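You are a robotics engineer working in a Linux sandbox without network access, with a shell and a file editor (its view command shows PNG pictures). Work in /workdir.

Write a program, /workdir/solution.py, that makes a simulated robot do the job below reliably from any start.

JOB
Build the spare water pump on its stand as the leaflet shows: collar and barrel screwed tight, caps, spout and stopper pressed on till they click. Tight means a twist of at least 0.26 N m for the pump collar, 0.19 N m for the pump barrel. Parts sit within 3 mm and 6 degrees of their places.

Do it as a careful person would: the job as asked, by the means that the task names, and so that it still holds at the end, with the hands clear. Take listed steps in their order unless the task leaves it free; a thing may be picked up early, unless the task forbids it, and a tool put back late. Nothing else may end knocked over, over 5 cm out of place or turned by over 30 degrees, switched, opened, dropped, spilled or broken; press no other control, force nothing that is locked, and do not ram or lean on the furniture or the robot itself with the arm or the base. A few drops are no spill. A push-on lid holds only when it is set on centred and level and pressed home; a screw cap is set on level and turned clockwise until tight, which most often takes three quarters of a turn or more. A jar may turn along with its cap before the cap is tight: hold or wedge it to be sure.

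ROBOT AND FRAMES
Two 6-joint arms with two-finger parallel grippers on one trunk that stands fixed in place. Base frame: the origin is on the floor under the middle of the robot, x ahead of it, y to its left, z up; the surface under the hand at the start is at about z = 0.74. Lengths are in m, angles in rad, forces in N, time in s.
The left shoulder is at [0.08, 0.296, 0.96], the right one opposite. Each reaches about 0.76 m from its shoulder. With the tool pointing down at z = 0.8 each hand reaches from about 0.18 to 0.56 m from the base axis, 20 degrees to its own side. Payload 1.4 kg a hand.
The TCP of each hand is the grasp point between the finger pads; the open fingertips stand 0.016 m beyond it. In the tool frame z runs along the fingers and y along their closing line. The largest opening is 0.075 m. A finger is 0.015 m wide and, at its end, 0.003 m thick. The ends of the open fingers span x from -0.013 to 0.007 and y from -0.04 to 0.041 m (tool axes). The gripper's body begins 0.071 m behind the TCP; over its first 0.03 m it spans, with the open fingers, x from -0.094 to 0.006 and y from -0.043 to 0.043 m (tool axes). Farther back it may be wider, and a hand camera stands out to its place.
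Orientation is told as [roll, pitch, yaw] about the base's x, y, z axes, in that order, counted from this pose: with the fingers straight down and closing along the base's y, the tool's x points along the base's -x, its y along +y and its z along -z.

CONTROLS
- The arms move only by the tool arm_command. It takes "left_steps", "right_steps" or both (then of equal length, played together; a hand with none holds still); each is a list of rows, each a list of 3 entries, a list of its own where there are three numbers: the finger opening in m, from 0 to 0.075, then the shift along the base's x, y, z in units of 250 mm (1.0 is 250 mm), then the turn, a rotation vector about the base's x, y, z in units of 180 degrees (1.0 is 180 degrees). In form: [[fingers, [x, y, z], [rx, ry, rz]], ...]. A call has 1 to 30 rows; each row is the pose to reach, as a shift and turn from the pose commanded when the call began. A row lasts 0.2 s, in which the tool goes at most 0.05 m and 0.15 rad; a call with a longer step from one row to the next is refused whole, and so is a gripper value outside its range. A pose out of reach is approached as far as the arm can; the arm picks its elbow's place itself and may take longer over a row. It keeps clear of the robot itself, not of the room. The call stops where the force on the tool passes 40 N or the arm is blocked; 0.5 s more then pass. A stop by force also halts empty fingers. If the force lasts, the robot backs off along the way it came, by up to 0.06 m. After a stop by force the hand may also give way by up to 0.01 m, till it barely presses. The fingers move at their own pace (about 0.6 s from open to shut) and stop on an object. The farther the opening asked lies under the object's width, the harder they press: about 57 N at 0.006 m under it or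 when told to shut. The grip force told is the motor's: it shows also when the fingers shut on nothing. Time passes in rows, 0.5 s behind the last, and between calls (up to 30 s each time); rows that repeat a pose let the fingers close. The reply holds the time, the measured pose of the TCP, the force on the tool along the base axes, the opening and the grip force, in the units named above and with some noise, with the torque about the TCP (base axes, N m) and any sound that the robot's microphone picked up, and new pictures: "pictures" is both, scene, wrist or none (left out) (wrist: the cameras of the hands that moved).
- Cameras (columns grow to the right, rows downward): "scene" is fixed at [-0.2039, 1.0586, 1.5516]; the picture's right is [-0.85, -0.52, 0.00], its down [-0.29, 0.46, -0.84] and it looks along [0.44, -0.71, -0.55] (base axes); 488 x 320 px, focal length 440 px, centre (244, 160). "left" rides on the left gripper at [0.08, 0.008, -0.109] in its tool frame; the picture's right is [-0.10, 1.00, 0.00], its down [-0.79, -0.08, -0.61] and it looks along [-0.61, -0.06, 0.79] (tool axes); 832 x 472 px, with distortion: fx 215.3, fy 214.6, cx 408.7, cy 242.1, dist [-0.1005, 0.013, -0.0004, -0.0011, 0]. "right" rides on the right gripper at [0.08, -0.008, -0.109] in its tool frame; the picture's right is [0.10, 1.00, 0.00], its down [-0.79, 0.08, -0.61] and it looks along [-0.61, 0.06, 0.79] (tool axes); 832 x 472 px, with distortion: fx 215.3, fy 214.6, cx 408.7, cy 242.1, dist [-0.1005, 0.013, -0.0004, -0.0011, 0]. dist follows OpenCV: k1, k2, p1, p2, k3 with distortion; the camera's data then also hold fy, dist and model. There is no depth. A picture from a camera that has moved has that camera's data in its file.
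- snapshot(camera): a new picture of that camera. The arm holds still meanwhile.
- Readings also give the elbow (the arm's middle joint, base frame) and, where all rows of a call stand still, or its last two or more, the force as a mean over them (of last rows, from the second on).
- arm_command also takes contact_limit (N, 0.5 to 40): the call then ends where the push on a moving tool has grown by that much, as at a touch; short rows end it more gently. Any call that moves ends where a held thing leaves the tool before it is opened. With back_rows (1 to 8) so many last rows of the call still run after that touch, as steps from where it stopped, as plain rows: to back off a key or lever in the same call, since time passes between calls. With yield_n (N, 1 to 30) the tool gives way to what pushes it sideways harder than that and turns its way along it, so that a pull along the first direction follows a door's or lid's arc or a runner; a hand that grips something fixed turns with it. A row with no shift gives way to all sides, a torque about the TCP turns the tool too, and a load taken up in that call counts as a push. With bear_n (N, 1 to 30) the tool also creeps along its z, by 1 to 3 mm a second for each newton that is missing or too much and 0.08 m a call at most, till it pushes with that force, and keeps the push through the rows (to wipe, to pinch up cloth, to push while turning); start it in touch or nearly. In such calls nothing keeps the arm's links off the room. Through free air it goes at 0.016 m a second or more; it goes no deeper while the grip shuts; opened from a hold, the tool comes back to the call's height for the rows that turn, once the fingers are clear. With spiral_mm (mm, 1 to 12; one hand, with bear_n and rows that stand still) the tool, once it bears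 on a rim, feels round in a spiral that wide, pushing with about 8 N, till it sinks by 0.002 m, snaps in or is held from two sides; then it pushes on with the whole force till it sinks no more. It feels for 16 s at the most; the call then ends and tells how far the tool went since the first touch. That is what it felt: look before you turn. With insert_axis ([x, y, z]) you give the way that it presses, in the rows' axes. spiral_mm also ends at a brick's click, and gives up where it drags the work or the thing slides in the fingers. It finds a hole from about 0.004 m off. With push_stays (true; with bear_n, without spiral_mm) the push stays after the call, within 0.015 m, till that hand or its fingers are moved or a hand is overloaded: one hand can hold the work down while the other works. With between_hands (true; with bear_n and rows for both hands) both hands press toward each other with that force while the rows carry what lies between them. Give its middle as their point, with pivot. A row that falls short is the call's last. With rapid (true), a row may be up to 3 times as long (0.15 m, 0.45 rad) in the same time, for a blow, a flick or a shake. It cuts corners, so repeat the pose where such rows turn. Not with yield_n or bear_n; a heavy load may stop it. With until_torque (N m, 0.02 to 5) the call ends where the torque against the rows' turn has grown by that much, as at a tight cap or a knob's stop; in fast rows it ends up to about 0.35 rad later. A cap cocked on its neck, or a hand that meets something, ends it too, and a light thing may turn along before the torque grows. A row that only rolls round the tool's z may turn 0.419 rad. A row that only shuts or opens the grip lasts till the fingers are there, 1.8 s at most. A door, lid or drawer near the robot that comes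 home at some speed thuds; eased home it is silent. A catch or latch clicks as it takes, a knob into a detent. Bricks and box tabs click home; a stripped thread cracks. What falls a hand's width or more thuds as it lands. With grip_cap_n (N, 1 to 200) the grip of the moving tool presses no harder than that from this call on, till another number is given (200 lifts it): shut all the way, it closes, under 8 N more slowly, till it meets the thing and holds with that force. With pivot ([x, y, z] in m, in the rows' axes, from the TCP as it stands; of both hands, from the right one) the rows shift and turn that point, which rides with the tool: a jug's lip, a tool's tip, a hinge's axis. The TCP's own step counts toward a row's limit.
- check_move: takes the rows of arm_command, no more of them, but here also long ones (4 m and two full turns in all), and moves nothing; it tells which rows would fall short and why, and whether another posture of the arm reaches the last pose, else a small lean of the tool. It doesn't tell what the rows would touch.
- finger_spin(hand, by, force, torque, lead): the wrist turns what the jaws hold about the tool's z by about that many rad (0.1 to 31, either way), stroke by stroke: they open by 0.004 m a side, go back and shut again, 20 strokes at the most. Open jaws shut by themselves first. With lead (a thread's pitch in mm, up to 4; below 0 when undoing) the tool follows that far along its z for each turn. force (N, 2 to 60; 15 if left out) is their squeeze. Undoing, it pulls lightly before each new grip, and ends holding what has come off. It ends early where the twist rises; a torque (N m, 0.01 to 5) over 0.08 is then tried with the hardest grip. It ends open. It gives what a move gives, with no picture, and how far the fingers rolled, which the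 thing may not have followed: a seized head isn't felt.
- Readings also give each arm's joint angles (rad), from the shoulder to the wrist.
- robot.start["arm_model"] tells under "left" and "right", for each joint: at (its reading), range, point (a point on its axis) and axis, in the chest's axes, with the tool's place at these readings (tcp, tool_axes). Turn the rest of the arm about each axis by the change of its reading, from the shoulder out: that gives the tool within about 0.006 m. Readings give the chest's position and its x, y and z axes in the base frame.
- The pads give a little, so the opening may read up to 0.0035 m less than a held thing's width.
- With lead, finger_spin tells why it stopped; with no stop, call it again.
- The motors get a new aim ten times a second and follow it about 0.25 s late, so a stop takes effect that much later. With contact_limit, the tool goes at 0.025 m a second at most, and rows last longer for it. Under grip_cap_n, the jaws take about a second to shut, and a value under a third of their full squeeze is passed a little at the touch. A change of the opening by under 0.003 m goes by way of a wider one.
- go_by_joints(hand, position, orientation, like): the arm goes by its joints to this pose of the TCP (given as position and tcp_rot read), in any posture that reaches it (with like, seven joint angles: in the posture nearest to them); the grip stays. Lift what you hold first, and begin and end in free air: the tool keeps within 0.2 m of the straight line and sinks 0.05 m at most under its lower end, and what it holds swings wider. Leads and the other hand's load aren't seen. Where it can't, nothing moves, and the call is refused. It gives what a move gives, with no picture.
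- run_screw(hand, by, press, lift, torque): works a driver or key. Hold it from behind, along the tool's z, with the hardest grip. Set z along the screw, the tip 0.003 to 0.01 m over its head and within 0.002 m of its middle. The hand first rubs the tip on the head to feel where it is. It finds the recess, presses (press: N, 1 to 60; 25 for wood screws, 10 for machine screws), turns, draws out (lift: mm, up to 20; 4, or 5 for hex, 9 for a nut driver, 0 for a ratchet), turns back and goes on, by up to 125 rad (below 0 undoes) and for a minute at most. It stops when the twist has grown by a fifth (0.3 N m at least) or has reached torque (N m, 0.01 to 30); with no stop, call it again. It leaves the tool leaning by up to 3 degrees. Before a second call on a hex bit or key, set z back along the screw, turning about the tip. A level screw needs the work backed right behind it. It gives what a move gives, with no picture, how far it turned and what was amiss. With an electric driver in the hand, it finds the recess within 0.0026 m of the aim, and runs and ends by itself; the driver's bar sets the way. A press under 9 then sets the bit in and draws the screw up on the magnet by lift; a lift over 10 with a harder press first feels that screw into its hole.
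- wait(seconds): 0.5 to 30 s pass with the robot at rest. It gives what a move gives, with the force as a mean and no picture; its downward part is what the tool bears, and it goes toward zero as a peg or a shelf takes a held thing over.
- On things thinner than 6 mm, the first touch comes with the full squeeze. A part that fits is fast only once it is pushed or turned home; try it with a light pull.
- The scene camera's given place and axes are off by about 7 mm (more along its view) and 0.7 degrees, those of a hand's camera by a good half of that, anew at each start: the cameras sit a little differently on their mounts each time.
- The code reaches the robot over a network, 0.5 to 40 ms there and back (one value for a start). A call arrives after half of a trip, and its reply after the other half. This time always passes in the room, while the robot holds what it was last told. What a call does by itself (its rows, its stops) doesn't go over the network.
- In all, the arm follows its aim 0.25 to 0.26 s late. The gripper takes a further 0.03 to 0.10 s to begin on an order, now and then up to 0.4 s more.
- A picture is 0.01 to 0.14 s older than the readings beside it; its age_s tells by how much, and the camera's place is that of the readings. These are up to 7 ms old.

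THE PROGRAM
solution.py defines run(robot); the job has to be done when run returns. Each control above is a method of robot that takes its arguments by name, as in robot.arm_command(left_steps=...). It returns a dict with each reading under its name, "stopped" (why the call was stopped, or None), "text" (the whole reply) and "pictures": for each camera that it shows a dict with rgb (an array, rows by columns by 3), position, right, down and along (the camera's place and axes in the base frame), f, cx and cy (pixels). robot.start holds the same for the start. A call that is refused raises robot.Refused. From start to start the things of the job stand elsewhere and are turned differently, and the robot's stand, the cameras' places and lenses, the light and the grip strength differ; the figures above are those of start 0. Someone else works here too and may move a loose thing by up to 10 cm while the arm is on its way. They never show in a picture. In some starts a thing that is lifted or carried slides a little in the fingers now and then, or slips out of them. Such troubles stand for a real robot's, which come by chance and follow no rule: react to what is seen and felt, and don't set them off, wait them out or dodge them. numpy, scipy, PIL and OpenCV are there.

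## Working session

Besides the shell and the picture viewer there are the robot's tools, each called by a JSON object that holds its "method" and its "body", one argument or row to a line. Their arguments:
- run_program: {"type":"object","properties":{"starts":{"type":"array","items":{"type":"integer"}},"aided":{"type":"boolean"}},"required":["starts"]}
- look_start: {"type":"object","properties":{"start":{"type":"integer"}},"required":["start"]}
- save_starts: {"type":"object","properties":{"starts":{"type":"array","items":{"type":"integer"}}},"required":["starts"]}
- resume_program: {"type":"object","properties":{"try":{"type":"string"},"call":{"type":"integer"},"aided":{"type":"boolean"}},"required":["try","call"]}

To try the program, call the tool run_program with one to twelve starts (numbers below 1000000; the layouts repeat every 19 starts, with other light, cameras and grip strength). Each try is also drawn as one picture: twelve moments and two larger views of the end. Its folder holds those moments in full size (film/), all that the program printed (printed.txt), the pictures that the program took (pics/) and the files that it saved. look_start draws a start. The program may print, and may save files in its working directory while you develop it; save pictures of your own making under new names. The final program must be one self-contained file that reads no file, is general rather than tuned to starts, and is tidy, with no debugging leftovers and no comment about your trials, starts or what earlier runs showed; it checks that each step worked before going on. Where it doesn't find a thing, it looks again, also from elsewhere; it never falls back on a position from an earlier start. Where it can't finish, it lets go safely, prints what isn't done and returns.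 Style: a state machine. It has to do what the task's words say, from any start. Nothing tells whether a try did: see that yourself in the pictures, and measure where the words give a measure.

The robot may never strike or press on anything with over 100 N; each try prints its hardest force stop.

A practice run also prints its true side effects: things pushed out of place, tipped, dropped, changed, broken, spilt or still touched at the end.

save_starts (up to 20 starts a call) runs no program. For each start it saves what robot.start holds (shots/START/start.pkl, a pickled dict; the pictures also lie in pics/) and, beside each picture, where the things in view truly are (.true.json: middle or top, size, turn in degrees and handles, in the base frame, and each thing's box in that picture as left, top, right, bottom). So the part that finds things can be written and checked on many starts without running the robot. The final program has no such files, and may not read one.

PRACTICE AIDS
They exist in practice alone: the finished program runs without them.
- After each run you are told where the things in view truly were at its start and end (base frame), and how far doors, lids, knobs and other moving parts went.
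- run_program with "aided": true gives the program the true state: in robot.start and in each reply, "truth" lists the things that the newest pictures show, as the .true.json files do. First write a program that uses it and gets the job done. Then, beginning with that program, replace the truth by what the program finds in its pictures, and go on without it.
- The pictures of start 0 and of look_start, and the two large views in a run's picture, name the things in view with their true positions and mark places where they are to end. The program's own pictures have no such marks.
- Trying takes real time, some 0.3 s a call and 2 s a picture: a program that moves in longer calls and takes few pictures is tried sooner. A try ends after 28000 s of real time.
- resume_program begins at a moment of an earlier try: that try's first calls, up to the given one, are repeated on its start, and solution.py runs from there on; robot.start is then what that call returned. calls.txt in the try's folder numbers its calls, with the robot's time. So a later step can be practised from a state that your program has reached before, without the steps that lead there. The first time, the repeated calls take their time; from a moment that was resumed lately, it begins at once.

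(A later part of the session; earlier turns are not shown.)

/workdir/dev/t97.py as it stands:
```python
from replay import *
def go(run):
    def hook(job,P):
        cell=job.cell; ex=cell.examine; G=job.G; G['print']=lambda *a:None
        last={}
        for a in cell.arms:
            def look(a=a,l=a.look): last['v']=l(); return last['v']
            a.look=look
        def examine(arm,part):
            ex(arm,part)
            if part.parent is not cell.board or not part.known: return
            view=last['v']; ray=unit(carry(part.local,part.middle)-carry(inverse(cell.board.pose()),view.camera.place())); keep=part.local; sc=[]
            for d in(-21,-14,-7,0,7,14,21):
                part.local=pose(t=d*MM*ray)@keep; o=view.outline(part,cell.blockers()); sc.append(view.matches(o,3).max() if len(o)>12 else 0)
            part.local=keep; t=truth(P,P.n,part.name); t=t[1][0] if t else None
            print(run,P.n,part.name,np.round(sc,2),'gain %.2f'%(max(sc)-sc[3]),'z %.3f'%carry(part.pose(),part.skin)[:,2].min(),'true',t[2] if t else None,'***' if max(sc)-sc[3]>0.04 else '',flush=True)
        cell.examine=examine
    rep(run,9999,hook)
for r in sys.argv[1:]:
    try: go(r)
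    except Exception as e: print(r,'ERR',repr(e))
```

```bash
cat /tmp/o97a.txt /tmp/o97b.txt | tail -60; pgrep -af t97.py; cd /workdir; wc -l src/*
```

```text
040_start123 16 push cap [0.27 0.33 0.52 0.64 0.59 0.48 0.45] gain 0.00 z 0.749 true 0.749 
040_start123 33 stand [0.2  0.27 0.36 0.44 0.35 0.25 0.22] gain 0.00 z 0.749 true 0.749 
040_start123 48 seal [0.44 0.72 0.9  0.92 0.91 0.84 0.66] gain 0.00 z 0.749 true 0.749 
040_start123 79 collar [0.34 0.51 0.77 0.93 0.73 0.53 0.43] gain 0.00 z 0.749 true 0.749 
040_start123 173 tube [0.65 0.87 0.83 0.72 0.62 0.51 0.47] gain 0.15 z 0.740 true 0.749 ***
040_start123 202 tube [0.53 0.69 0.86 0.9  0.89 0.79 0.7 ] gain 0.00 z 0.749 true 0.74 
040_start128 16 barrel [0.36 0.5  0.76 0.9  0.82 0.65 0.54] gain 0.00 z 0.749 true 0.749 
040_start128 32 stand [0.15 0.22 0.33 0.49 0.37 0.24 0.2 ] gain 0.00 z 0.749 true 0.749 
040_start128 48 seal [0.5  0.82 0.91 0.92 0.91 0.86 0.72] gain 0.00 z 0.749 true 0.749 
040_start128 76 seal [0.47 0.78 0.9  0.92 0.9  0.85 0.69] gain 0.00 z 0.749 true 0.749 
040_start128 105 collar [0.25 0.4  0.63 0.81 0.66 0.46 0.38] gain 0.00 z 0.739 true 0.734 
040_start128 107 collar [0.22 0.37 0.62 0.82 0.63 0.46 0.38] gain 0.00 z 0.739 true 0.734 
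040_start128 223 tube [0.33 0.53 0.71 0.8  0.76 0.67 0.54] gain 0.00 z 0.749 true 0.749 
   239 src/10_geometry.py
   142 src/20_parts.py
   424 src/30_vision.py
   262 src/35_search.py
   116 src/40_arm.py
   412 src/50_hand.py
   495 src/60_plan.py
   448 src/70_job.py
  2538 total
```

```bash
cd /workdir; cat dev/t97.py; cat src/50_hand.py
```

```text
from replay import *
def go(run):
    def hook(job,P):
        cell=job.cell; ex=cell.examine; G=job.G; G['print']=lambda *a:None
        last={}
        for a in cell.arms:
            def look(a=a,l=a.look): last['v']=l(); return last['v']
            a.look=look
        def examine(arm,part):
            ex(arm,part)
            if part.parent is not cell.board or not part.known: return
            view=last['v']; ray=unit(carry(part.local,part.middle)-carry(inverse(cell.board.pose()),view.camera.place())); keep=part.local; sc=[]
            for d in(-21,-14,-7,0,7,14,21):
                part.local=pose(t=d*MM*ray)@keep; o=view.outline(part,cell.blockers()); sc.append(view.matches(o,3).max() if len(o)>12 else 0)
            part.local=keep; t=truth(P,P.n,part.name); t=t[1][0] if t else None
            print(run,P.n,part.name,np.round(sc,2),'gain %.2f'%(max(sc)-sc[3]),'z %.3f'%carry(part.pose(),part.skin)[:,2].min(),'true',t[2] if t else None,'***' if max(sc)-sc[3]>0.04 else '',flush=True)
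        cell.examine=examine
    rep(run,9999,hook)
for r in sys.argv[1:]:
    try: go(r)
    except Exception as e: print(r,'ERR',repr(e))


class Setback(Exception):
    """A move or a step didn't go as planned."""


class Arm:
    """One arm: its frames in the belief, and its moves. Goals are true poses of the tool, aims are as read."""

    OPEN, NARROW = 0.075, 0.03
    SHAKE = np.array([0.006, 0.02, -0.02, 0.018, 0.016, 0.012])    # enough to overcome each joint's friction
    LAG_LIMITS = np.array([[-0.005, -0.005, -0.003, -0.03, -0.03, -0.03], [0.005, 0.005, 0.008, 0.03, 0.03, 0.03]])

    def __init__(self, cell, side):
        start = cell.robot.start
        self.cell, self.side, self.opening = cell, side, self.OPEN
        self.held = self.pinch = self.width = None
        self.kinematics = Kinematics(start["arm_model"][side], start["chest position"])
        self.error = ArmError(cell.belief, self.kinematics)
        self.tool, self.read = Frame(cell.belief, self.error), np.eye(4)
        self.fingers = Body(cell.belief, "fingers", finger_solids(self.OPEN), DARK, self.tool)
        self.hand = Body(cell.belief, "hand", hand_solids(self.OPEN), DARK, self.tool)
        self.note(start)
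        self.aim, self.lag, self.free = self.read, np.zeros(6), None
        outward = np.sign(self.kinematics.base[1]) * 35 * DEG
        self.home = self.kinematics.joints(pose(hand_axes(outward, -0.3), self.kinematics.base * [1, 1, 0]
                                                + turn(outward * UP) @ [0.28, 0, 1.02]))
        self.mount = inverse(self.read) @ camera_pose(start["pictures"][side])
        self.camera = Camera(cell.belief, self.tool, self.mount, doubt(3, 3, 0.35, 0.35))

    def note(self, reply):
        """Take the arm's readings from a reply."""
        roll, pitch, yaw = reply[self.side + "_tcp_rot"]
        self.moved_to(pose(hand_axes(yaw, pitch, roll), reply[self.side + "_position"]))
        self.gap, self.force = reply[self.side + "_finger_gap"], np.array(reply[self.side + "_contact_force"])
        self.fingers.shape(finger_solids(round(self.gap, 4)))
        self.hand.shape(hand_solids(round(self.gap, 3)))

    def moved_to(self, read):
        """Note a new pose as read; the small errors of the last one hold less the farther it is."""
        change = inverse(self.read) @ read
        moved = np.linalg.norm(change[:3, 3]) / 0.1 + np.linalg.norm(rotvec(change[:3, :3])) / 0.5
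        self.read = read
        self.error.note(read)
        if moved > 0.01:
            self.cell.belief.fade(self.tool, np.exp(-moved), doubt(0.6, 0.6, 0.1, 0.15))

    def pose(self):
        return self.tool.pose()

    def reading_for(self, goal):
        return self.error.reading_for(goal @ inverse(self.tool.local))

    def joints(self):
        return self.kinematics.joints(self.read)

    def joints_for(self, goal):
        return self.kinematics.joints(self.error.reading_for(goal, 1))

    def ahead(self, read):
        """The aim at which the soft arm comes to rest at a reading."""
        return pose(turn(self.lag[3:]) @ read[:3, :3], read[:3, 3] + self.lag[:3])

    def aim_for(self, goal):
        return self.ahead(self.reading_for(goal))

    def call(self, aims, **options):
        """Send the arm through some aims. Tells why it ended short, if it did."""
        aims = [self.kinematics.within_reach(aim) for aim in aims]
        rows = [[min(self.opening, self.OPEN), list((T[:3, 3] - self.aim[:3, 3]) / 0.25),
                 list(rotvec(T[:3, :3] @ self.aim[:3, :3].T) / np.pi)] for T in aims]
        reply = self.cell.note(self.cell.robot.arm_command(**{self.side + "_steps": rows}, **options))
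        self.cell.listen(self, reply["text"])
        stop = reply["stopped"] or ("out of reach" if "out of reach" in reply["text"] else None)
        self.aim = self.read if stop else aims[-1]
        if self.held and self.gap < 0.5 * self.width:
            part = self.held
            self.cell.lose(part)
            raise Setback(f"the {part.name} slipped out of the fingers")
        return stop

    @staticmethod
    def line(start, end, stride=0.048, twist=0.145):
        step, spin = end[:3, 3] - start[:3, 3], rotvec(end[:3, :3] @ start[:3, :3].T)
        count = int(max(np.linalg.norm(step) / stride, np.linalg.norm(spin) / twist)) + 1
        return [pose(turn(spin * k / count) @ start[:3, :3], start[:3, 3] + step * k / count)
                for k in range(1, count + 1)]

    def follow(self, aims, **options):
        """Like call, for any number of aims at any distance."""
        aims = [T for a, b in zip([self.aim] + aims, aims) for T in self.line(a, b)]
        while aims:
            turns = [np.linalg.norm(rotvec(a[:3, :3].T @ b[:3, :3])) for a, b in zip([self.aim] + aims, aims)]
            count = min(30, int((np.cumsum(turns) < 3.1).sum()))
            stop, aims = self.call(aims[:count], **options), aims[count:]
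            if stop:
                return stop
        return None

    def go(self, aims):
        """Like follow, but a stop is a setback."""
        stop = self.follow(aims)
        if stop:
            raise Setback(f"the {self.side} arm was stopped: {stop}")

    def straight(self, goal, stride=0.012):
        self.go(self.line(self.aim, self.aim_for(goal), stride))

    def move(self, way):
        """Shift the hand; where it can't rise straight, the whole arm leans back."""
        aim = pose(t=way) @ self.aim
        if self.kinematics.room(self.kinematics.joints(aim)) < 0:
            aim = self.kinematics.forward(self.kinematics.joints(self.aim) - [0, way[2] / 0.42, 0, 0, 0, 0])
        if way.any():
            aims = self.line(self.aim, aim, 0.005)
            self.go(self.shaken(aims, [0.5] * len(aims)) + aims[-1:])

    def shaken(self, aims, strengths):
        """Aims with all joints rocking about them, so that friction can't hold the joints back."""
        rows = []
        for k, (aim, strength) in enumerate(zip(aims, strengths)):
            signs = np.array([(-1) ** ((k + 1) // 2)] + 5 * [(-1) ** (k // 2)])
            rows.append(self.kinematics.forward(self.kinematics.joints(aim) + strength * self.SHAKE * signs))
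        return rows

    def settle(self, goal, tries=1, within=doubt(0.3, 0.75)):
        """Come to rest at a goal in free air, learning how far the arm stays behind its aim."""
        wanted = self.reading_for(goal)
        for _ in range(tries):
            aim = self.ahead(wanted)
            aims = self.line(self.aim, aim, 0.006)[:-1]
            self.go(self.shaken(aims + [aim] * 12, [0.7] * len(aims) + list(np.linspace(1.05, 0.15, 12))) + [aim])
            miss = np.r_[(wanted - self.read)[:3, 3], rotvec(wanted[:3, :3] @ self.read[:3, :3].T)]
            if miss[2] < -9 * MM or np.hypot(*miss[:2]) > 10 * MM:
                raise Setback(f"something is in the way of the {self.side} hand")
            gain = 0.4 + 0.3 * ramp(abs(miss) / ([MM] * 3 + [0.004] * 3), 1, 4)
            self.lag = np.clip(self.lag + gain * miss, *self.LAG_LIMITS)
            if np.linalg.norm(miss[:3] / within[:3]) < 1:
                return

    def glide(self, goal, strength=0.75, rows=8):
        """Go a short way in touch with things, rocking slightly."""
        aims = self.line(self.aim, self.aim_for(goal), 0.002)
        aims += aims[-1:] * max(2, rows - len(aims))
        self.go(self.shaken(aims, [strength] * len(aims)) + aims[-1:])

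    def rock(self, goal, radius):
        """Press lightly toward a goal while circling around it."""
        aim = self.aim_for(goal)
        aims = [pose(t=radius * turn(k * 15 * DEG * UP)[:, 0]) @ aim for k in range(24)] + [aim] * 4
        self.go(self.shaken(aims, [0.9] * len(aims)) + [aim])

    def relax(self):
        """Stop pressing on whatever the hand touches."""
        self.go(self.line(self.aim, self.ahead(self.read), 0.006))

    def grip(self, opening, **options):
        self.opening = opening
        self.call([self.aim] * 3, **options)

    def release(self, opening):
        """Open the fingers, but not against anything beside them. A light push down lasts until they let go."""
        before, rest = self.gap, self.ahead(self.read)
        excess = (rest - self.aim)[2, 3] - 0.013
        if excess > 0.005:
            self.go(self.line(self.aim, lifted(self.aim, excess), 0.006))
        self.opening = opening
        self.go([rest] * 3)
        if self.gap < min(opening, self.OPEN) - 3 * MM:
            self.grip((before + self.gap) / 2)

    def hold(self, part, point, width):
        """Note that the fingers have closed on a point of a part, where it has a width."""
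        lean = 1 if tilt(part.pose()) < 3 * DEG else 3
        part.attach(self.tool)
        self.held, self.pinch, self.width = part, point, width
        self.centre(doubt(1 + abs(carry(part.local, point)[1]) / MM, 0.7, lean, 2))

    def centre(self, sigma):
        """The held part may have shifted by about sigma, but its axis is midway between the pads."""
        part, belief = self.held, self.cell.belief
        belief.loosen(part, sigma, self.pinch)
        points, across = self.pinch - np.outer([0, 0.02], UP), part.local[1, :3]
        rates = np.zeros((2, len(belief.spread)))
        rates[:, part.slot] = np.hstack([[across] * 2, np.cross(points, across)])
        belief.observe(rates, -carry(part.local, points)[:, 1], np.array([0.3, 0.6]) * MM)

    def calibrate(self, views):
        """Find where the camera sits on the hand: there the open fingers stand out dark in all views."""
        outline = views[0].outline(self.fingers)
        across, along = np.arange(-15, 16, 1.5), np.arange(-18, 19, 3)
        offsets = np.stack(np.meshgrid(across, across, along), -1).reshape(-1, 1, 3) * MM
        pixels = views[0].local_pixels(carry(inverse(self.camera.pose()), outline.points) - offsets)
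        light = sum(np.log(cv2.blur(np.float32(view.image).mean(2), (3, 3)) + 8) for view in views) / len(views)
        rise = sample(light, pixels + 1.5 * outline.normals) - sample(light, pixels - 1.5 * outline.normals)
        best = offsets[np.tanh(rise / 0.3).mean(1).argmax(), 0]
        self.camera.put(self.tool, self.camera.local @ pose(t=best), doubt(1.5, 2.5, 0.35, 0.35))

    def look(self):
        return self.view(self.cell.note(self.cell.robot.snapshot(camera=self.side)))

    def view(self, reply):
        picture = reply["pictures"][self.side]
        self.moved_to(camera_pose(picture) @ inverse(self.mount))
        return View(picture, self.camera)


class Cell:
    """The two arms and all that is known about the bench."""

    def __init__(self, robot):
        self.robot, self.belief, self.clicked, self.unseen = robot, Belief(), set(), 0
        self.arms = [Arm(self, side) for side in ("left", "right")]
        self.platform = Body(self.belief, "platform", PLATFORM, DARK)
        self.board = Body(self.belief, "board", BOARD, DARK, blur=0.25)
        self.holders = Body(self.belief, "holders", HOLDERS, LIGHT, self.board, blur=0.4)
        self.leaflet = Body(self.belief, "leaflet", LEAFLET, LIGHT, self.board, blur=2)
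        self.parts = {name: Part(self.belief, name, self.board) for name in STEPS}
        self.stand, self.readings, self.cramped = self.parts["stand"], {}, False
        self.note(robot.start)

    def note(self, reply):
        if "left_position" in reply or "right_position" in reply:
            self.readings = {**self.readings, **reply, "pictures": None, "text": ""}
            for arm in self.arms:
                arm.note(self.readings)
        return reply

    def listen(self, arm, text):
        """A snap tells that the part at hand has clicked on, a pop that it has come off again."""
        pressed = [part for part in self.pump() + [arm.held] if part and STEPS[part.name].joint == "pressed"]
        if not pressed:
            return
        part = min(pressed, key=lambda part: (part is not arm.held, np.linalg.norm(part.place() - arm.tool.place())))
        for sound in re.findall(r"\b(?:snap|pop)\b", text):
            self.clicked = self.clicked | {part} if sound == "snap" else self.clicked - {part}

    def other(self, arm):
        return self.arms[arm is self.arms[0]]

    def loose(self):
        """The known parts that rest on the bench."""
        return [part for part in self.parts.values() if part.known and part.parent is self.board]

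    def pump(self):
        """The stand and what is on it."""
        return [part for part in self.parts.values() if self.stand.known and self.stand in (part, part.parent)]

    def things(self):
        """All bodies whose places are known, apart from the robot and the board."""
        return [body for body in (self.leaflet, self.holders, *self.parts.values())
                if body.known and (self.stand.known or body.parent is not self.stand)]

    def own(self):
        """The pieces of the robot that get into its pictures."""
        return [self.platform] + [body for arm in self.arms for body in (arm.fingers, arm.hand)]

    def blockers(self):
        """All that may hide something in a picture."""
        return self.things() + self.own()

    def floor(self, points, part=None):
        """The height of what lies under points, all in the board's frame: table, board or the stand's plate."""
        heights = np.where((abs(points[..., :2]) < BOARD_SIZE).all(-1), 0, TABLE - BOARD_TOP)
        if self.stand.known and part is not self.stand:
            local = carry(inverse(self.stand.pose()) @ self.board.pose(), points)
            heights[(abs(local[..., :2]) < PLATE[:2]).all(-1)] = PLATE[2]
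        return heights

    def seat(self, part):
        """Where a part belongs: upright on the stand, over the part that takes it."""
        step = STEPS[part.name]
        host = self.parts[step.host]
        if host is self.stand:
            base = np.eye(4)
        else:
            base = host.local if host.parent is self.stand else inverse(self.stand.pose()) @ self.seat(host)
        place = pose(turn(heading(base[:, 0]) * UP), base[:3, 3]) @ SOCKETS.get(part.name, np.eye(4))
        return self.stand.pose() @ lifted(place, step.seat - place[2, 3])

    def lose(self, part):
        """Forget where a part is; its frame keeps the place where it was last."""
        part.attach(self.board)
        part.known = False
        for arm in self.arms:
            arm.held = None if arm.held is part else arm.held

    def sighting(self, view):
        colours = hues(view, self.board, self.own() + self.pump())
        return [Sighting(view, self.board, self.own(), colours)] if colours else []

    def study(self, arm, view, focus=(), count=6):
        """Fit the fingers, the bodies in focus and the largest others. Tells how well each shows, if at all."""
        blockers, eye = self.blockers(), view.camera.place()
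        others = sorted((body for body in self.things() if body not in (*focus, self.leaflet)
                         and view.covers(carry(body.pose(), body.middle))),
                        key=lambda body: np.linalg.norm(body.place() - eye) / min(body.size, 0.05))
        shown = {}
        for body in (arm.fingers, *others[:2], *focus, *others[2:]):
            if body in focus or len(shown) <= count:
                score = view.locate(body, blockers)
                if score is not None:
                    shown[body] = score
        view.fit([body for body, score in shown.items() if score > body.least], blockers)
        return shown

    def see(self, arm, focus=(), view=None):
        """Take a picture and learn from it. It is a setback if something in focus isn't at its place."""
        view = view or arm.look()
        shown, gone = self.study(arm, view, focus), []
        drift = view.drift(self.pump(), self.blockers()) if set(focus) & set(self.pump()) else None
        if drift is not None:
            print("The stand has shifted.")
            self.stand.local = pose(t=drift @ self.board.pose()[:3, :3]) @ self.stand.local
            self.belief.loosen(self.stand, doubt(2 + 0.4 * np.linalg.norm(drift) / MM, 0, 0, 3))
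            shown = self.study(arm, view, focus)
        for part in self.loose():
            family = [body for body in (self.pump() if part is self.stand else [part]) if body in shown]
            if any(shown[body] > body.least for body in family):
                if part is self.stand:
                    self.unseen = 0
            elif family and (part in focus or view.clear(part, self.blockers())) and self.trace(arm, view, part):
                print(f"The {part.name} was not at its place" + ("; found it again." if part.known else "."))
                gone.append(part)
        for part in gone:
            if part in focus or part is self.stand:
                raise Setback(f"the {part.name} has moved")
        return shown

    def trace(self, arm, view, part):
        """Look nearby for a part that doesn't show; tells if it's gone. The stand, often in shadow, gets some grace."""
        place, spread, part.known = part.local, self.belief.spread.copy(), False
        Finder(self, self.sighting(view)).search([part], place[:3, 3])
        if part is self.stand:
            self.unseen += 1
            if self.unseen < 4 and (not part.known or np.linalg.norm((part.local - place)[:3, 3]) < 0.01):
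                part.local, self.belief.spread, part.known = place, spread, True
                return False
        if part.known:
            self.study(arm, view, [part], 0)
        part.misses.append(place[:3, 3])
        return True

    def examine(self, arm, part):
        """See a part that is to be picked.

        On an edge it may lean, if it shows poorly it may be elsewhere, and the bellows may be end for end."""
        view, spot, blockers = arm.look(), part.local[:3, 3] * [1, 1, 0], self.blockers()
        free = part.parent is self.board and part is not self.stand
        if free and part.name != "spout" and tilt(part.local) < 30 * DEG:
            places = [place @ pose(turn(heading(part.local[:, 0]) * UP))
                      for place in Finder(self, []).poses(part, spot, part.rests[0])]
            if len(places) > 1 and view.choose(part, places, blockers, 0.05):
                self.belief.loosen(part, doubt(4, 1.5, 3, 2))
        if self.see(arm, [part], view).get(part, 0) < 0.5 and free:
            finder, part.known = Finder(self, self.sighting(view)), False
            places = [finder.spun(part, find.place) for find in finder.finds(part, part.rests, spot)
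                      if find.score > 0.33]
            part.known = True
            if view.choose(part, places, blockers, 0.15, reach=4):
                part.put(self.board, part.local, doubt(4, 1.5, 3, 5))
                self.see(arm, [part], view)
        if part.name == "bellows" and free and view.upturned(part, blockers):
            part.put(self.board, part.local @ about(part.middle, (np.pi, 0, 0)), doubt(1.5, 0.5, 0.5, 3))

    def inspect(self, arm, focus=(), lean=0.6):
        """See how a part sits in the fingers: it may have slid down in them, or turned by about `lean` degrees."""
        part, view = arm.held, arm.look()
        self.study(arm, view, count=0)
        down = -arm.pose()[2, :3] * [1, 0, 1]
        places = [pose(t=slide * MM * down) @ part.local for slide in (4, 8, 12)]
        if view.choose(part, places, self.blockers(), 0.12, 0.3, reach=2):
            print(f"The {part.name} has slid in the fingers.")
            arm.centre(doubt(1.2, 2.5, 2, 1))
        else:
            arm.centre(doubt(0.7, 1.5, lean, 0.7))
        return self.see(arm, [*focus, part], view)

    def find_spin(self, arm, part):
        """See a part that has been turned on the pump."""
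        view = arm.look()
        if not part.round:
            view.choose(part, [part.local @ pose(turn(angle * DEG * UP)) for angle in range(-84, 85, 8)],
                        self.blockers(), 0.06)
        return self.see(arm, [part], view)

    def take_stock(self, shots):
        """Find everything from scratch in pictures that are kept with their arms and readings."""
        def replay():
            for arm, readings, reply in shots:
                self.note(readings)
                yield arm, arm.view(reply)
            self.note(now)

        now, sightings = self.readings, []
        if not self.leaflet.known:
            for arm in self.arms:
                arm.calibrate([view for owner, view in replay() if owner is arm])
        for arm, view in replay():
            self.study(arm, view)
            fit_board(view, self.board, self.own())
            sightings += self.sighting(view)
        if not self.leaflet.known:
            self.leaflet.put(self.board, leaflet_guess(self.leaflet, sightings), doubt(12, 0.3, 0.1, 3))
        self.leaflet.known = self.holders.known = True
        Finder(self, sightings).search(self.parts.values())
        for arm in self.arms:
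            self.belief.loosen(arm.error, 0.2 * ArmError.SIGMA)
            self.belief.loosen(arm.camera, doubt(0.5, 0.5, 0.1, 0.1))
        for arm, view in replay():
            self.study(arm, view, count=14)
            view.fit([self.leaflet], self.blockers(), (10, 7, 5, 4, 3, 2))
```

```bash
cd /workdir; cat src/70_job.py
```

```text
# ---------------------------------------------------------------- the job

class Job:
    """The state machine. Each state is a method that returns the next state, or None at the end.

    survey, search   find the parts, at first and whenever one is missing
    plan             choose the next step of the leaflet
    arrange, slide   bring the stand within reach
    pick, unblock    take a part, or make room to take it
    deliver          lead on to set_down, to take it anew, or to fit, to put it on the pump
    screw            turn the collar or the barrel until it is tight
    check            see that the step has worked, then back to plan
    recover          follows a setback in any state
    finish, give_up  clear the hands and tell the outcome"""

    # Arm, place, yaw and pitch of the views that together cover the bench.
    SURVEY = ((1, (0.32, -0.28, 0.95), 0, 0), (1, (0.40, -0.28, 0.96), 0, -0.5), (0, (0.38, 0.10, 0.97), -0.3, -0.5),
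              (0, (0.40, 0.40, 0.96), 0.1, -0.5), (0, (0.32, 0.42, 0.95), 0, 0), (1, (0.38, -0.02, 0.97), 0.3, -0.5))
    TIGHT = 0.3    # the twist in N m that ends a stroke; the stroke that confirms it needs half as much again
    HEAVE = 0.026    # aimed this much higher, the soft arm bears most of the stand
    PATIENCE = 18    # attempts at one step

    def __init__(self, robot):
        self.cell = Cell(robot)
        self.planner, self.todo = Planner(self.cell), list(self.cell.parts.values())
        self.attempts, self.strokes, self.cleared = Counter(), Counter(), set()
        self.errand = self.leg = self.turner = self.lookout = None
        self.slid = self.resisted = self.blocked = False
        self.searches = self.misfits = 0

    def run(self):
        """Go from state to state. Whatever goes wrong, a refused call included, is met as a setback."""
        state = self.survey
        while state:
            try:
                state = state()
            except Exception as trouble:
                print(f"Setback: {trouble}.")
                state = self.recover if self.patient() else self.give_up

    def patient(self):
        """Count an attempt at the present step; tells whether another is allowed."""
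        self.attempts[len(self.todo)] += 1
        return self.attempts[len(self.todo)] <= self.PATIENCE

    # ---- states

    def survey(self):
        """Find the board, look over the whole bench, and find the parts."""
        cell, start = self.cell, self.cell.robot.start
        cell.board.put(None, board_guess([arm.view(start) for arm in cell.arms], cell.own()), doubt(40, 1, 0.05, 5))
        cell.take_stock([(arm, cell.readings, start) for arm in cell.arms] + self.tour(0))
        return self.plan

    def search(self):
        """Look over the bench again, each time from other places, and closely where the next part was last."""
        cell, self.searches = self.cell, self.searches + 1
        self.park(*cell.arms)
        shots = self.tour(self.searches)
        if not self.holder():
            for arm in cell.arms:
                self.park(cell.other(arm))
                self.watch(arm, self.todo[0].place(), [], arm.camera.place())
                shots.append(self.shot(arm))
        cell.take_stock(shots)
        for part in cell.stand, self.todo[0]:
            if not part.known:
                self.attempts[len(self.todo)] += 3
                raise Setback(f"the {part.name} wasn't found")
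        return self.plan

    def plan(self):
        """Decide what comes next. A part that has come unclicked is to be done again."""
        cell = self.cell
        if self.holder():
            return self.deliver if cell.stand.known else self.search
        self.todo = [part for part in cell.parts.values()
                     if part in self.todo or STEPS[part.name].joint == "pressed" and part not in cell.clicked]
        if not self.todo:
            return self.finish
        part = self.todo[0]
        all_known = all(each.known for each in cell.parts.values())
        if not (part.known and cell.stand.known and (all_known or self.searches)):
            return self.search
        if not self.patient():
            return self.give_up
        self.park(*cell.arms)
        if part is cell.stand:
            return self.arrange
        if part.parent is cell.stand and STEPS[part.name].joint == "screwed" and self.seated(part, 0.009):
            return self.screw
        if part.name == "tube":    # from here on the pump grows tall
            for later in self.planner.hemmed(self.todo):
                self.errand = functools.partial(self.planner.aside, later)
                if later not in self.cleared and self.errand().cost < np.inf:
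                    self.cleared.add(later)
                    return self.pick
        prices = self.planner.spin_prices() if part.name == "collar" else None
        self.errand = functools.partial(self.planner.route, part, prices)
        return self.pick

    def arrange(self):
        """Leave the stand where it is if the arms can work on it; otherwise clear a lane and slide it nearer."""
        planner = self.planner
        berths = [] if self.slid or planner.workable() else planner.berths()[:30]
        for place, blockers in berths:
            self.leg = planner.shove(place)
            if self.leg.cost < np.inf and not blockers:
                return self.slide
            if self.leg.cost < np.inf:
                self.errand = functools.partial(planner.aside, blockers[0], planner.lane(place))
                if self.errand().cost < np.inf:
                    return self.pick
        self.todo.pop(0)
        return self.plan

    def slide(self):
        """Take most of the stand's weight, and slide it over the board. If it sticks, it is arranged anew."""
        arm, end, stand = self.leg.start.arm, self.leg.end, self.cell.stand
        self.take(self.leg.start)
        arm.move(self.HEAVE * UP)
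        arm.go(arm.line(arm.aim, lifted(arm.aim_for(end.tool()), self.HEAVE), 0.006))
        arm.straight(lifted(arm.pose(), end.tool()[2, 3] - arm.pose()[2, 3]))
        self.let_go(end, self.cell.board, doubt(3, 0.3, 0.1, 3))
        self.cell.see(arm, [stand])
        if np.linalg.norm(stand.place() - end.target()[:3, 3]) > 0.022:
            raise Setback("the stand has stuck on its way")
        self.slid = True
        return self.plan

    def pick(self):
        """Take and lift the part of the present errand, and see how it sits in the fingers."""
        start = self.errand().start
        if start is None:
            return self.unblock
        self.take(start)
        self.misfits = 0
        start.arm.move(start.site.way)
        self.cell.inspect(start.arm)
        return self.deliver

    def unblock(self):
        """No arm can take the part: look for it anew and ask for less room; if that is no help, move a neighbour."""
        part, self.blocked, self.cell.cramped = self.todo[0], not self.blocked, True
        distances = {other: np.linalg.norm(other.place() - part.place()) for other in self.cell.loose()
                     if other not in (part, self.cell.stand) and other.name != "spout"}
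        for other in sorted(distances, key=distances.get):
            self.errand = functools.partial(self.planner.aside, other)
            if not self.blocked and distances[other] < 0.12 and self.errand().cost < np.inf:
                return self.pick
        self.cell.lose(part)
        part.misses.append(part.local[:3, 3])
        raise Setback(f"no way was found to move the {part.name}")

    def deliver(self):
        """Choose the way on for the part as it really sits in the fingers. One that won't go in is taken anew."""
        part = self.holder().held
        ways = [self.errand, functools.partial(self.planner.aside, part)]
        if self.misfits > 2 and part.name != "spout":
            ways.reverse()
        for way in ways:
            self.leg = way()
            if self.leg.cost < np.inf:
                return self.fit if self.leg.end.site.seat else self.set_down
        raise Setback(f"there is no place for the {part.name}")

    def set_down(self):
        """Put the held part on the board and see that it stays there."""
        end = self.leg.end
        arm, part = end.arm, end.site.part
        self.park(self.cell.other(arm))
        self.travel(arm, end.gate())
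        self.cell.inspect(arm)
        arm.settle(lifted(end.tool(), 0.006))
        arm.glide(lifted(end.tool(), -0.004))
        self.let_go(end, self.cell.board, doubt(1.5, 0.3, 0.1, 3))
        self.cell.see(arm, [part])
        return self.plan

    def fit(self):
        """Line the part up over its seat with both cameras, lower it, and press it if it's one that clicks."""
        cell, end = self.cell, self.leg.end
        arm, part, step = end.arm, end.site.part, STEPS[end.site.part.name]
        mouth, self.misfits = step.mouth - step.seat - step.early, self.misfits + 1
        if part.name in SOCKETS:
            cell.belief.loosen(cell.parts[step.host], doubt(0.3, 0.2, 0.2, 1.5))
        if self.misfits > 1:
            cell.belief.loosen(cell.stand, doubt(1.5, 0, 0, 1.5))
        self.park(cell.other(arm))
        self.travel(arm, end.gate())
        cell.inspect(arm, self.hosts(part), 0.6 if self.misfits == 1 else 2)
        work = [carry(lifted(end.tool(), height), hand_skin(round(end.opening, 2))) for height in (0, 0.04)]
        self.watch(cell.other(arm), carry(end.target(), mouth * UP), work,
                   arm.camera.place() if self.misfits % 2 else self.lookout)
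        self.line_up(end, mouth + 0.003)
        if not (self.lower(end) and (step.joint != "pressed" or self.press(end))):
            raise Setback(f"the {part.name} doesn't go in")
        self.let_go(end, cell.stand, doubt(1.5, 2.5, 1.5, 2), step.early if step.joint == "laid" else 0)
        self.turner, self.resisted = None, False
        return self.check

    def screw(self):
        """One clockwise stroke. The part is tight when it resists, and after a fresh grip resists harder at once."""
        cell, part = self.cell, self.todo[0]
        self.strokes[part] += 1
        if self.strokes[part] > 40:
            return self.give_up
        _, stance, sweep = self.planner.stroke(part)
        arm = stance.arm
        if arm is self.turner:
            back = heading((stance.tool() @ inverse(arm.pose()))[:, 0])
            arm.move(self.planner.rise(part))
            arm.go(self.circle(arm, lifted(stance.tool(), self.planner.rise(part)[2]),
                               np.linspace(-((back + 0.8) % (2 * np.pi) - 0.8), 0, 26)))
            cell.find_spin(arm, part)
        else:
            self.come_over(stance, cell.find_spin)
        self.turner = None
        self.close_on(stance)
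        before, pace = arm.pose(), 3 * DEG if self.resisted else 6 * DEG
        aims = self.circle(arm, lifted(before, -0.01), -np.arange(pace, min(sweep, 29.5 * pace), pace))
        aims[0][:3, :3] = turn(-pace * UP) @ arm.aim[:3, :3]
        stop = arm.call(aims, until_torque=round(self.TIGHT * (1.5 if self.resisted else 1), 2))
        turned = (1 - heading((arm.pose() @ inverse(before))[:, 0])) % (2 * np.pi) - 1
        part.local = lifted(part.local, -LEAD * turned / (2 * np.pi)) @ pose(turn(-turned * UP))
        cell.belief.loosen(part, doubt(0.3, 0.7, 0.3, 3))
        if stop:
            cell.belief.loosen(cell.stand, doubt(1.5, 0, 0, 1.5))
        arm.relax()
        arm.release(stance.opening)
        resisted, self.resisted, self.turner = self.resisted, "torque" in (stop or ""), arm
        if stop and not self.resisted:
            raise Setback(f"the {arm.side} arm was stopped: {stop}")
        if resisted and self.resisted and turned < 20 * DEG:
            arm.move(0.035 * UP)
            self.turner = None
            return functools.partial(self.check, tight=True)
        return self.screw

    def check(self, tight=False):
        """See that the part sits where it belongs; if not, it is planned for again."""
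        cell, part = self.cell, self.todo[0]
        step, shown = STEPS[part.name], []
        for arm in cell.arms:
            if np.linalg.norm(arm.camera.place() - part.place()) < 0.42:
                shown.append(cell.see(arm, self.hosts(part) + [part]).get(part))
        scores = [score for score in shown if score is not None]
        if scores and max(scores) < part.least:
            cell.lose(part)
            raise Setback(f"the {part.name} isn't on the pump")
        if step.joint == "screwed" and not tight:
            return self.plan
        if not self.seated(part, 0.003 if tight else max(step.slack, 0.003)):
            raise Setback(f"the {part.name} doesn't sit right")
        seat = inverse(cell.stand.pose()) @ cell.seat(part)
        part.put(cell.stand, pose(turn(heading(part.local[:, 0]) * UP), (seat + part.local)[:3, 3] / 2),
                 doubt(0.3, 0.4, 0.3, 1))
        print(f"The {part.name} is in place.")
        cell.cramped = False
        self.todo.pop(0)
        return self.plan

    def recover(self):
        """Stop pressing and back away upward."""
        self.turner = None
        for arm in self.cell.arms:
            if arm.held is self.cell.stand:
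                self.cell.lose(arm.held)
            rise = 0.035 if arm.free is None else arm.free - arm.read[2, 3]
            if rise > 0.008 or not (arm.held or arm.opening):
                arm.relax()
                if not arm.held:
                    arm.release(arm.gap + 0.014)
                arm.move(max(rise, 0) * UP)
        return self.plan

    def give_up(self):
        """Put down what is held, clear the hands, and tell what is left to do."""
        parks = [functools.partial(self.park, arm) for arm in self.cell.arms]
        for step in 2 * [self.put_away] + 2 * parks:
            try:
                step()
            except Exception as trouble:
                print(f"Setback: {trouble}.")
        print("Not done: " + (", ".join(part.name for part in self.todo) or "clearing the hands") + ".")

    def finish(self):
        """Clear the hands."""
        self.park(*self.cell.arms)
        print("The pump is built.")

    # ---- moves that the states share

    def holder(self):
        return next((arm for arm in self.cell.arms if arm.held), None)

    def hosts(self, part):
        """The parts by which the seat is found in a picture."""
        return list(dict.fromkeys([self.cell.stand, self.cell.parts[STEPS[part.name].host]]))

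    def seated(self, part, over):
        """Whether a part has clicked on the right way round, or else is centred, level and under `over` too high."""
        offset = inverse(self.cell.seat(part)) @ part.pose()
        if STEPS[part.name].joint == "pressed":
            return part in self.cell.clicked and (part.round or abs(heading(offset[:, 0])) < 4.5 * DEG)
        return np.hypot(*offset[:2, 3]) < 3 * MM and -3 * MM < offset[2, 3] < over and tilt(offset) < 5.5 * DEG

    def travel(self, arm, goal):
        """Move an arm through free air."""
        transit = Transit(self.cell, arm)
        path = transit.path(goal)
        if not path:
            raise Setback(f"the {arm.side} arm has no clear way")
        transit.go(path)

    def park(self, *arms):
        """Send arms home; one that is shut in by the other goes second."""
        goals = {arm: arm.error.correct(arm.kinematics.forward(arm.home))[0] for arm in arms
                 if np.abs(arm.joints() - arm.home).max() > 0.15}
        for arm in sorted(goals, key=lambda arm: len(goals) > 1 and not Transit(self.cell, arm).path(goals[arm], (1,))):
            self.travel(arm, goals[arm])

    def tour(self, round_):
        """Pictures of the whole bench; later rounds are taken from a little aside."""
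        shots, aside = [], min(round_, 1) * 0.035 * (turn(2.4 * round_ * UP)[:, 0] * [0.5, 1.5, 0] + 0.6 * UP)
        for index, place, yaw, pitch in self.SURVEY:
            arm = self.cell.arms[index]
            arm.opening = arm.opening if arm.held else Arm.OPEN
            transit = Transit(self.cell, arm)
            transit.go(transit.path(pose(hand_axes(yaw, pitch), place + aside), (1,)) or [])
            shots.append(self.shot(arm))
        return shots

    def shot(self, arm):
        """A picture, kept with its arm and the readings."""
        return arm, self.cell.readings, self.cell.robot.snapshot(camera=arm.side)

    def come_over(self, stance, look):
        """Bring the hand over a part and see exactly where it is."""
        arm, part = stance.arm, stance.site.part
        self.park(self.cell.other(arm))
        arm.opening, expected = stance.opening, part.local
        self.travel(arm, stance.gate())
        for _ in range(2):
            before = inverse(arm.pose()) @ stance.tool()
            look(arm, part)
            moved = inverse(expected) @ part.local
            if np.linalg.norm(moved[:3, 3]) > 0.012 or moved.trace() < 3.97:
                raise Setback(f"the {part.name} stands otherwise than it seemed")
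            change = np.linalg.norm((inverse(arm.pose()) @ stance.tool() - before)[:3, 3])
            arm.settle(stance.gate())
            if change < 0.003:
                break

    def close_on(self, stance):
        """Lower the open hand around a part, shut it, and check the opening against the part's width."""
        arm, part, width = stance.arm, stance.site.part, stance.hold.width
        arm.settle(stance.tool(), 4, doubt(1.15, 1.7))
        arm.grip(0, grip_cap_n=30 if STEPS[part.name].joint == "laid" else 50)
        if arm.gap < 0.3 * width and part.parent is self.cell.board:
            self.cell.lose(part)
        if not -4.5 * MM < arm.gap - width < 2 * MM:
            raise Setback(f"the fingers didn't close on the {part.name}")

    def take(self, stance):
        """Go to a part and grip it."""
        self.come_over(stance, self.cell.examine)
        self.planner.spurned[stance.arm, id(stance.hold)] += 1
        self.close_on(stance)
        stance.arm.hold(stance.site.part, carry(stance.spin @ stance.hold.tool, PAD * UP), stance.hold.width)

    def let_go(self, stance, parent, sigma, drop=0):
        """Leave the held part at the stance's site and draw back. A clicked one is pushed on until it's free."""
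        arm, part = stance.arm, stance.arm.held
        if part not in self.cell.clicked:
            arm.relax()
        now, target = (inverse(parent.pose()) @ T for T in (part.pose(), stance.target()))
        axes = turn(heading(now[:3, :3] @ target[0, :3]) * UP) @ target[:3, :3]
        part.put(parent, pose(axes, (*now[:2, 3], target[2, 3] - drop)), sigma)
        arm.held = None
        arm.release(stance.opening)
        arm.move(min(stance.site.way[2], 0.045) * UP)

    def put_away(self):
        """Set down what is held at any free place."""
        if self.holder():
            self.leg = self.planner.aside(self.holder().held)
            if self.leg.end:
                self.set_down()

    def watch(self, arm, point, avoid, partner):
        """Send an arm to look at a point, clear of some point clouds and from another side than `partner`."""
        lookouts = self.planner.lookouts(arm, point, avoid, partner)
        arm.opening = Arm.NARROW
        transit = Transit(self.cell, arm)
        transit.go(next(filter(None, (transit.path(goal, (1,)) for goal in lookouts[:9])), []))
        self.lookout = arm.camera.place()

    def line_up(self, stance, height):
        """Bring the held part to rest over its seat, until new pictures show no offset."""
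        cell, arm, part = self.cell, stance.arm, stance.arm.held
        for attempt in range(4):
            for eye in (cell.other(arm), arm)[:1 + bool(attempt)]:
                cell.see(eye, self.hosts(part) + [part])
            offset = (inverse(stance.target()) @ part.pose())[:3, 3] - height * UP
            if np.hypot(*offset[:2]) > 0.25 * MM or abs(offset[2]) > 2 * MM:
                arm.settle(lifted(stance.tool(), height), 3 if attempt else 2)
            if attempt and np.hypot(*offset[:2]) < 1.2 * MM:
                return

    def lower(self, stance):
        """Let the part down in short stages; where it stands on an edge, rock it about. Tells if it got down."""
        arm, part, step, rocked = stance.arm, stance.arm.held, STEPS[stance.arm.held.name], 0

        def height():
            return (inverse(stance.target()) @ part.pose())[2, 3]

        while height() > (3.5 if step.joint == "pressed" else 1.2) * MM and part not in self.cell.clicked:
            before = height()
            if rocked:
                arm.rock(lifted(stance.tool(), before - 0.005), rocked * 1.3 * MM)
            else:
                arm.glide(lifted(stance.tool(), max(before - 0.009, -0.004)))
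            rocked = 0 if height() < before - 1.5 * MM else rocked + 1
            if rocked > (1 if height() < step.slack else 4):
                return height() < step.slack
        return True

    def press(self, stance):
        """Push harder and harder until the part clicks."""
        arm = stance.arm
        force = arm.force[2]
        for depth in np.arange(0.008, 0.05, 0.005):
            if arm.held in self.cell.clicked or arm.force[2] - force > 28:
                break
            arm.glide(lifted(stance.tool(), -depth), 0.4, 5)
        return arm.held in self.cell.clicked

    def circle(self, arm, tool, angles):
        """Aims that turn a pose of the tool about the pump's axis."""
        stand = self.cell.stand.pose()
        return [arm.aim_for(about(stand[:3, 3], angle * stand[:3, 2]) @ tool) for angle in angles]


def run(robot):
    Job(robot).run()
```

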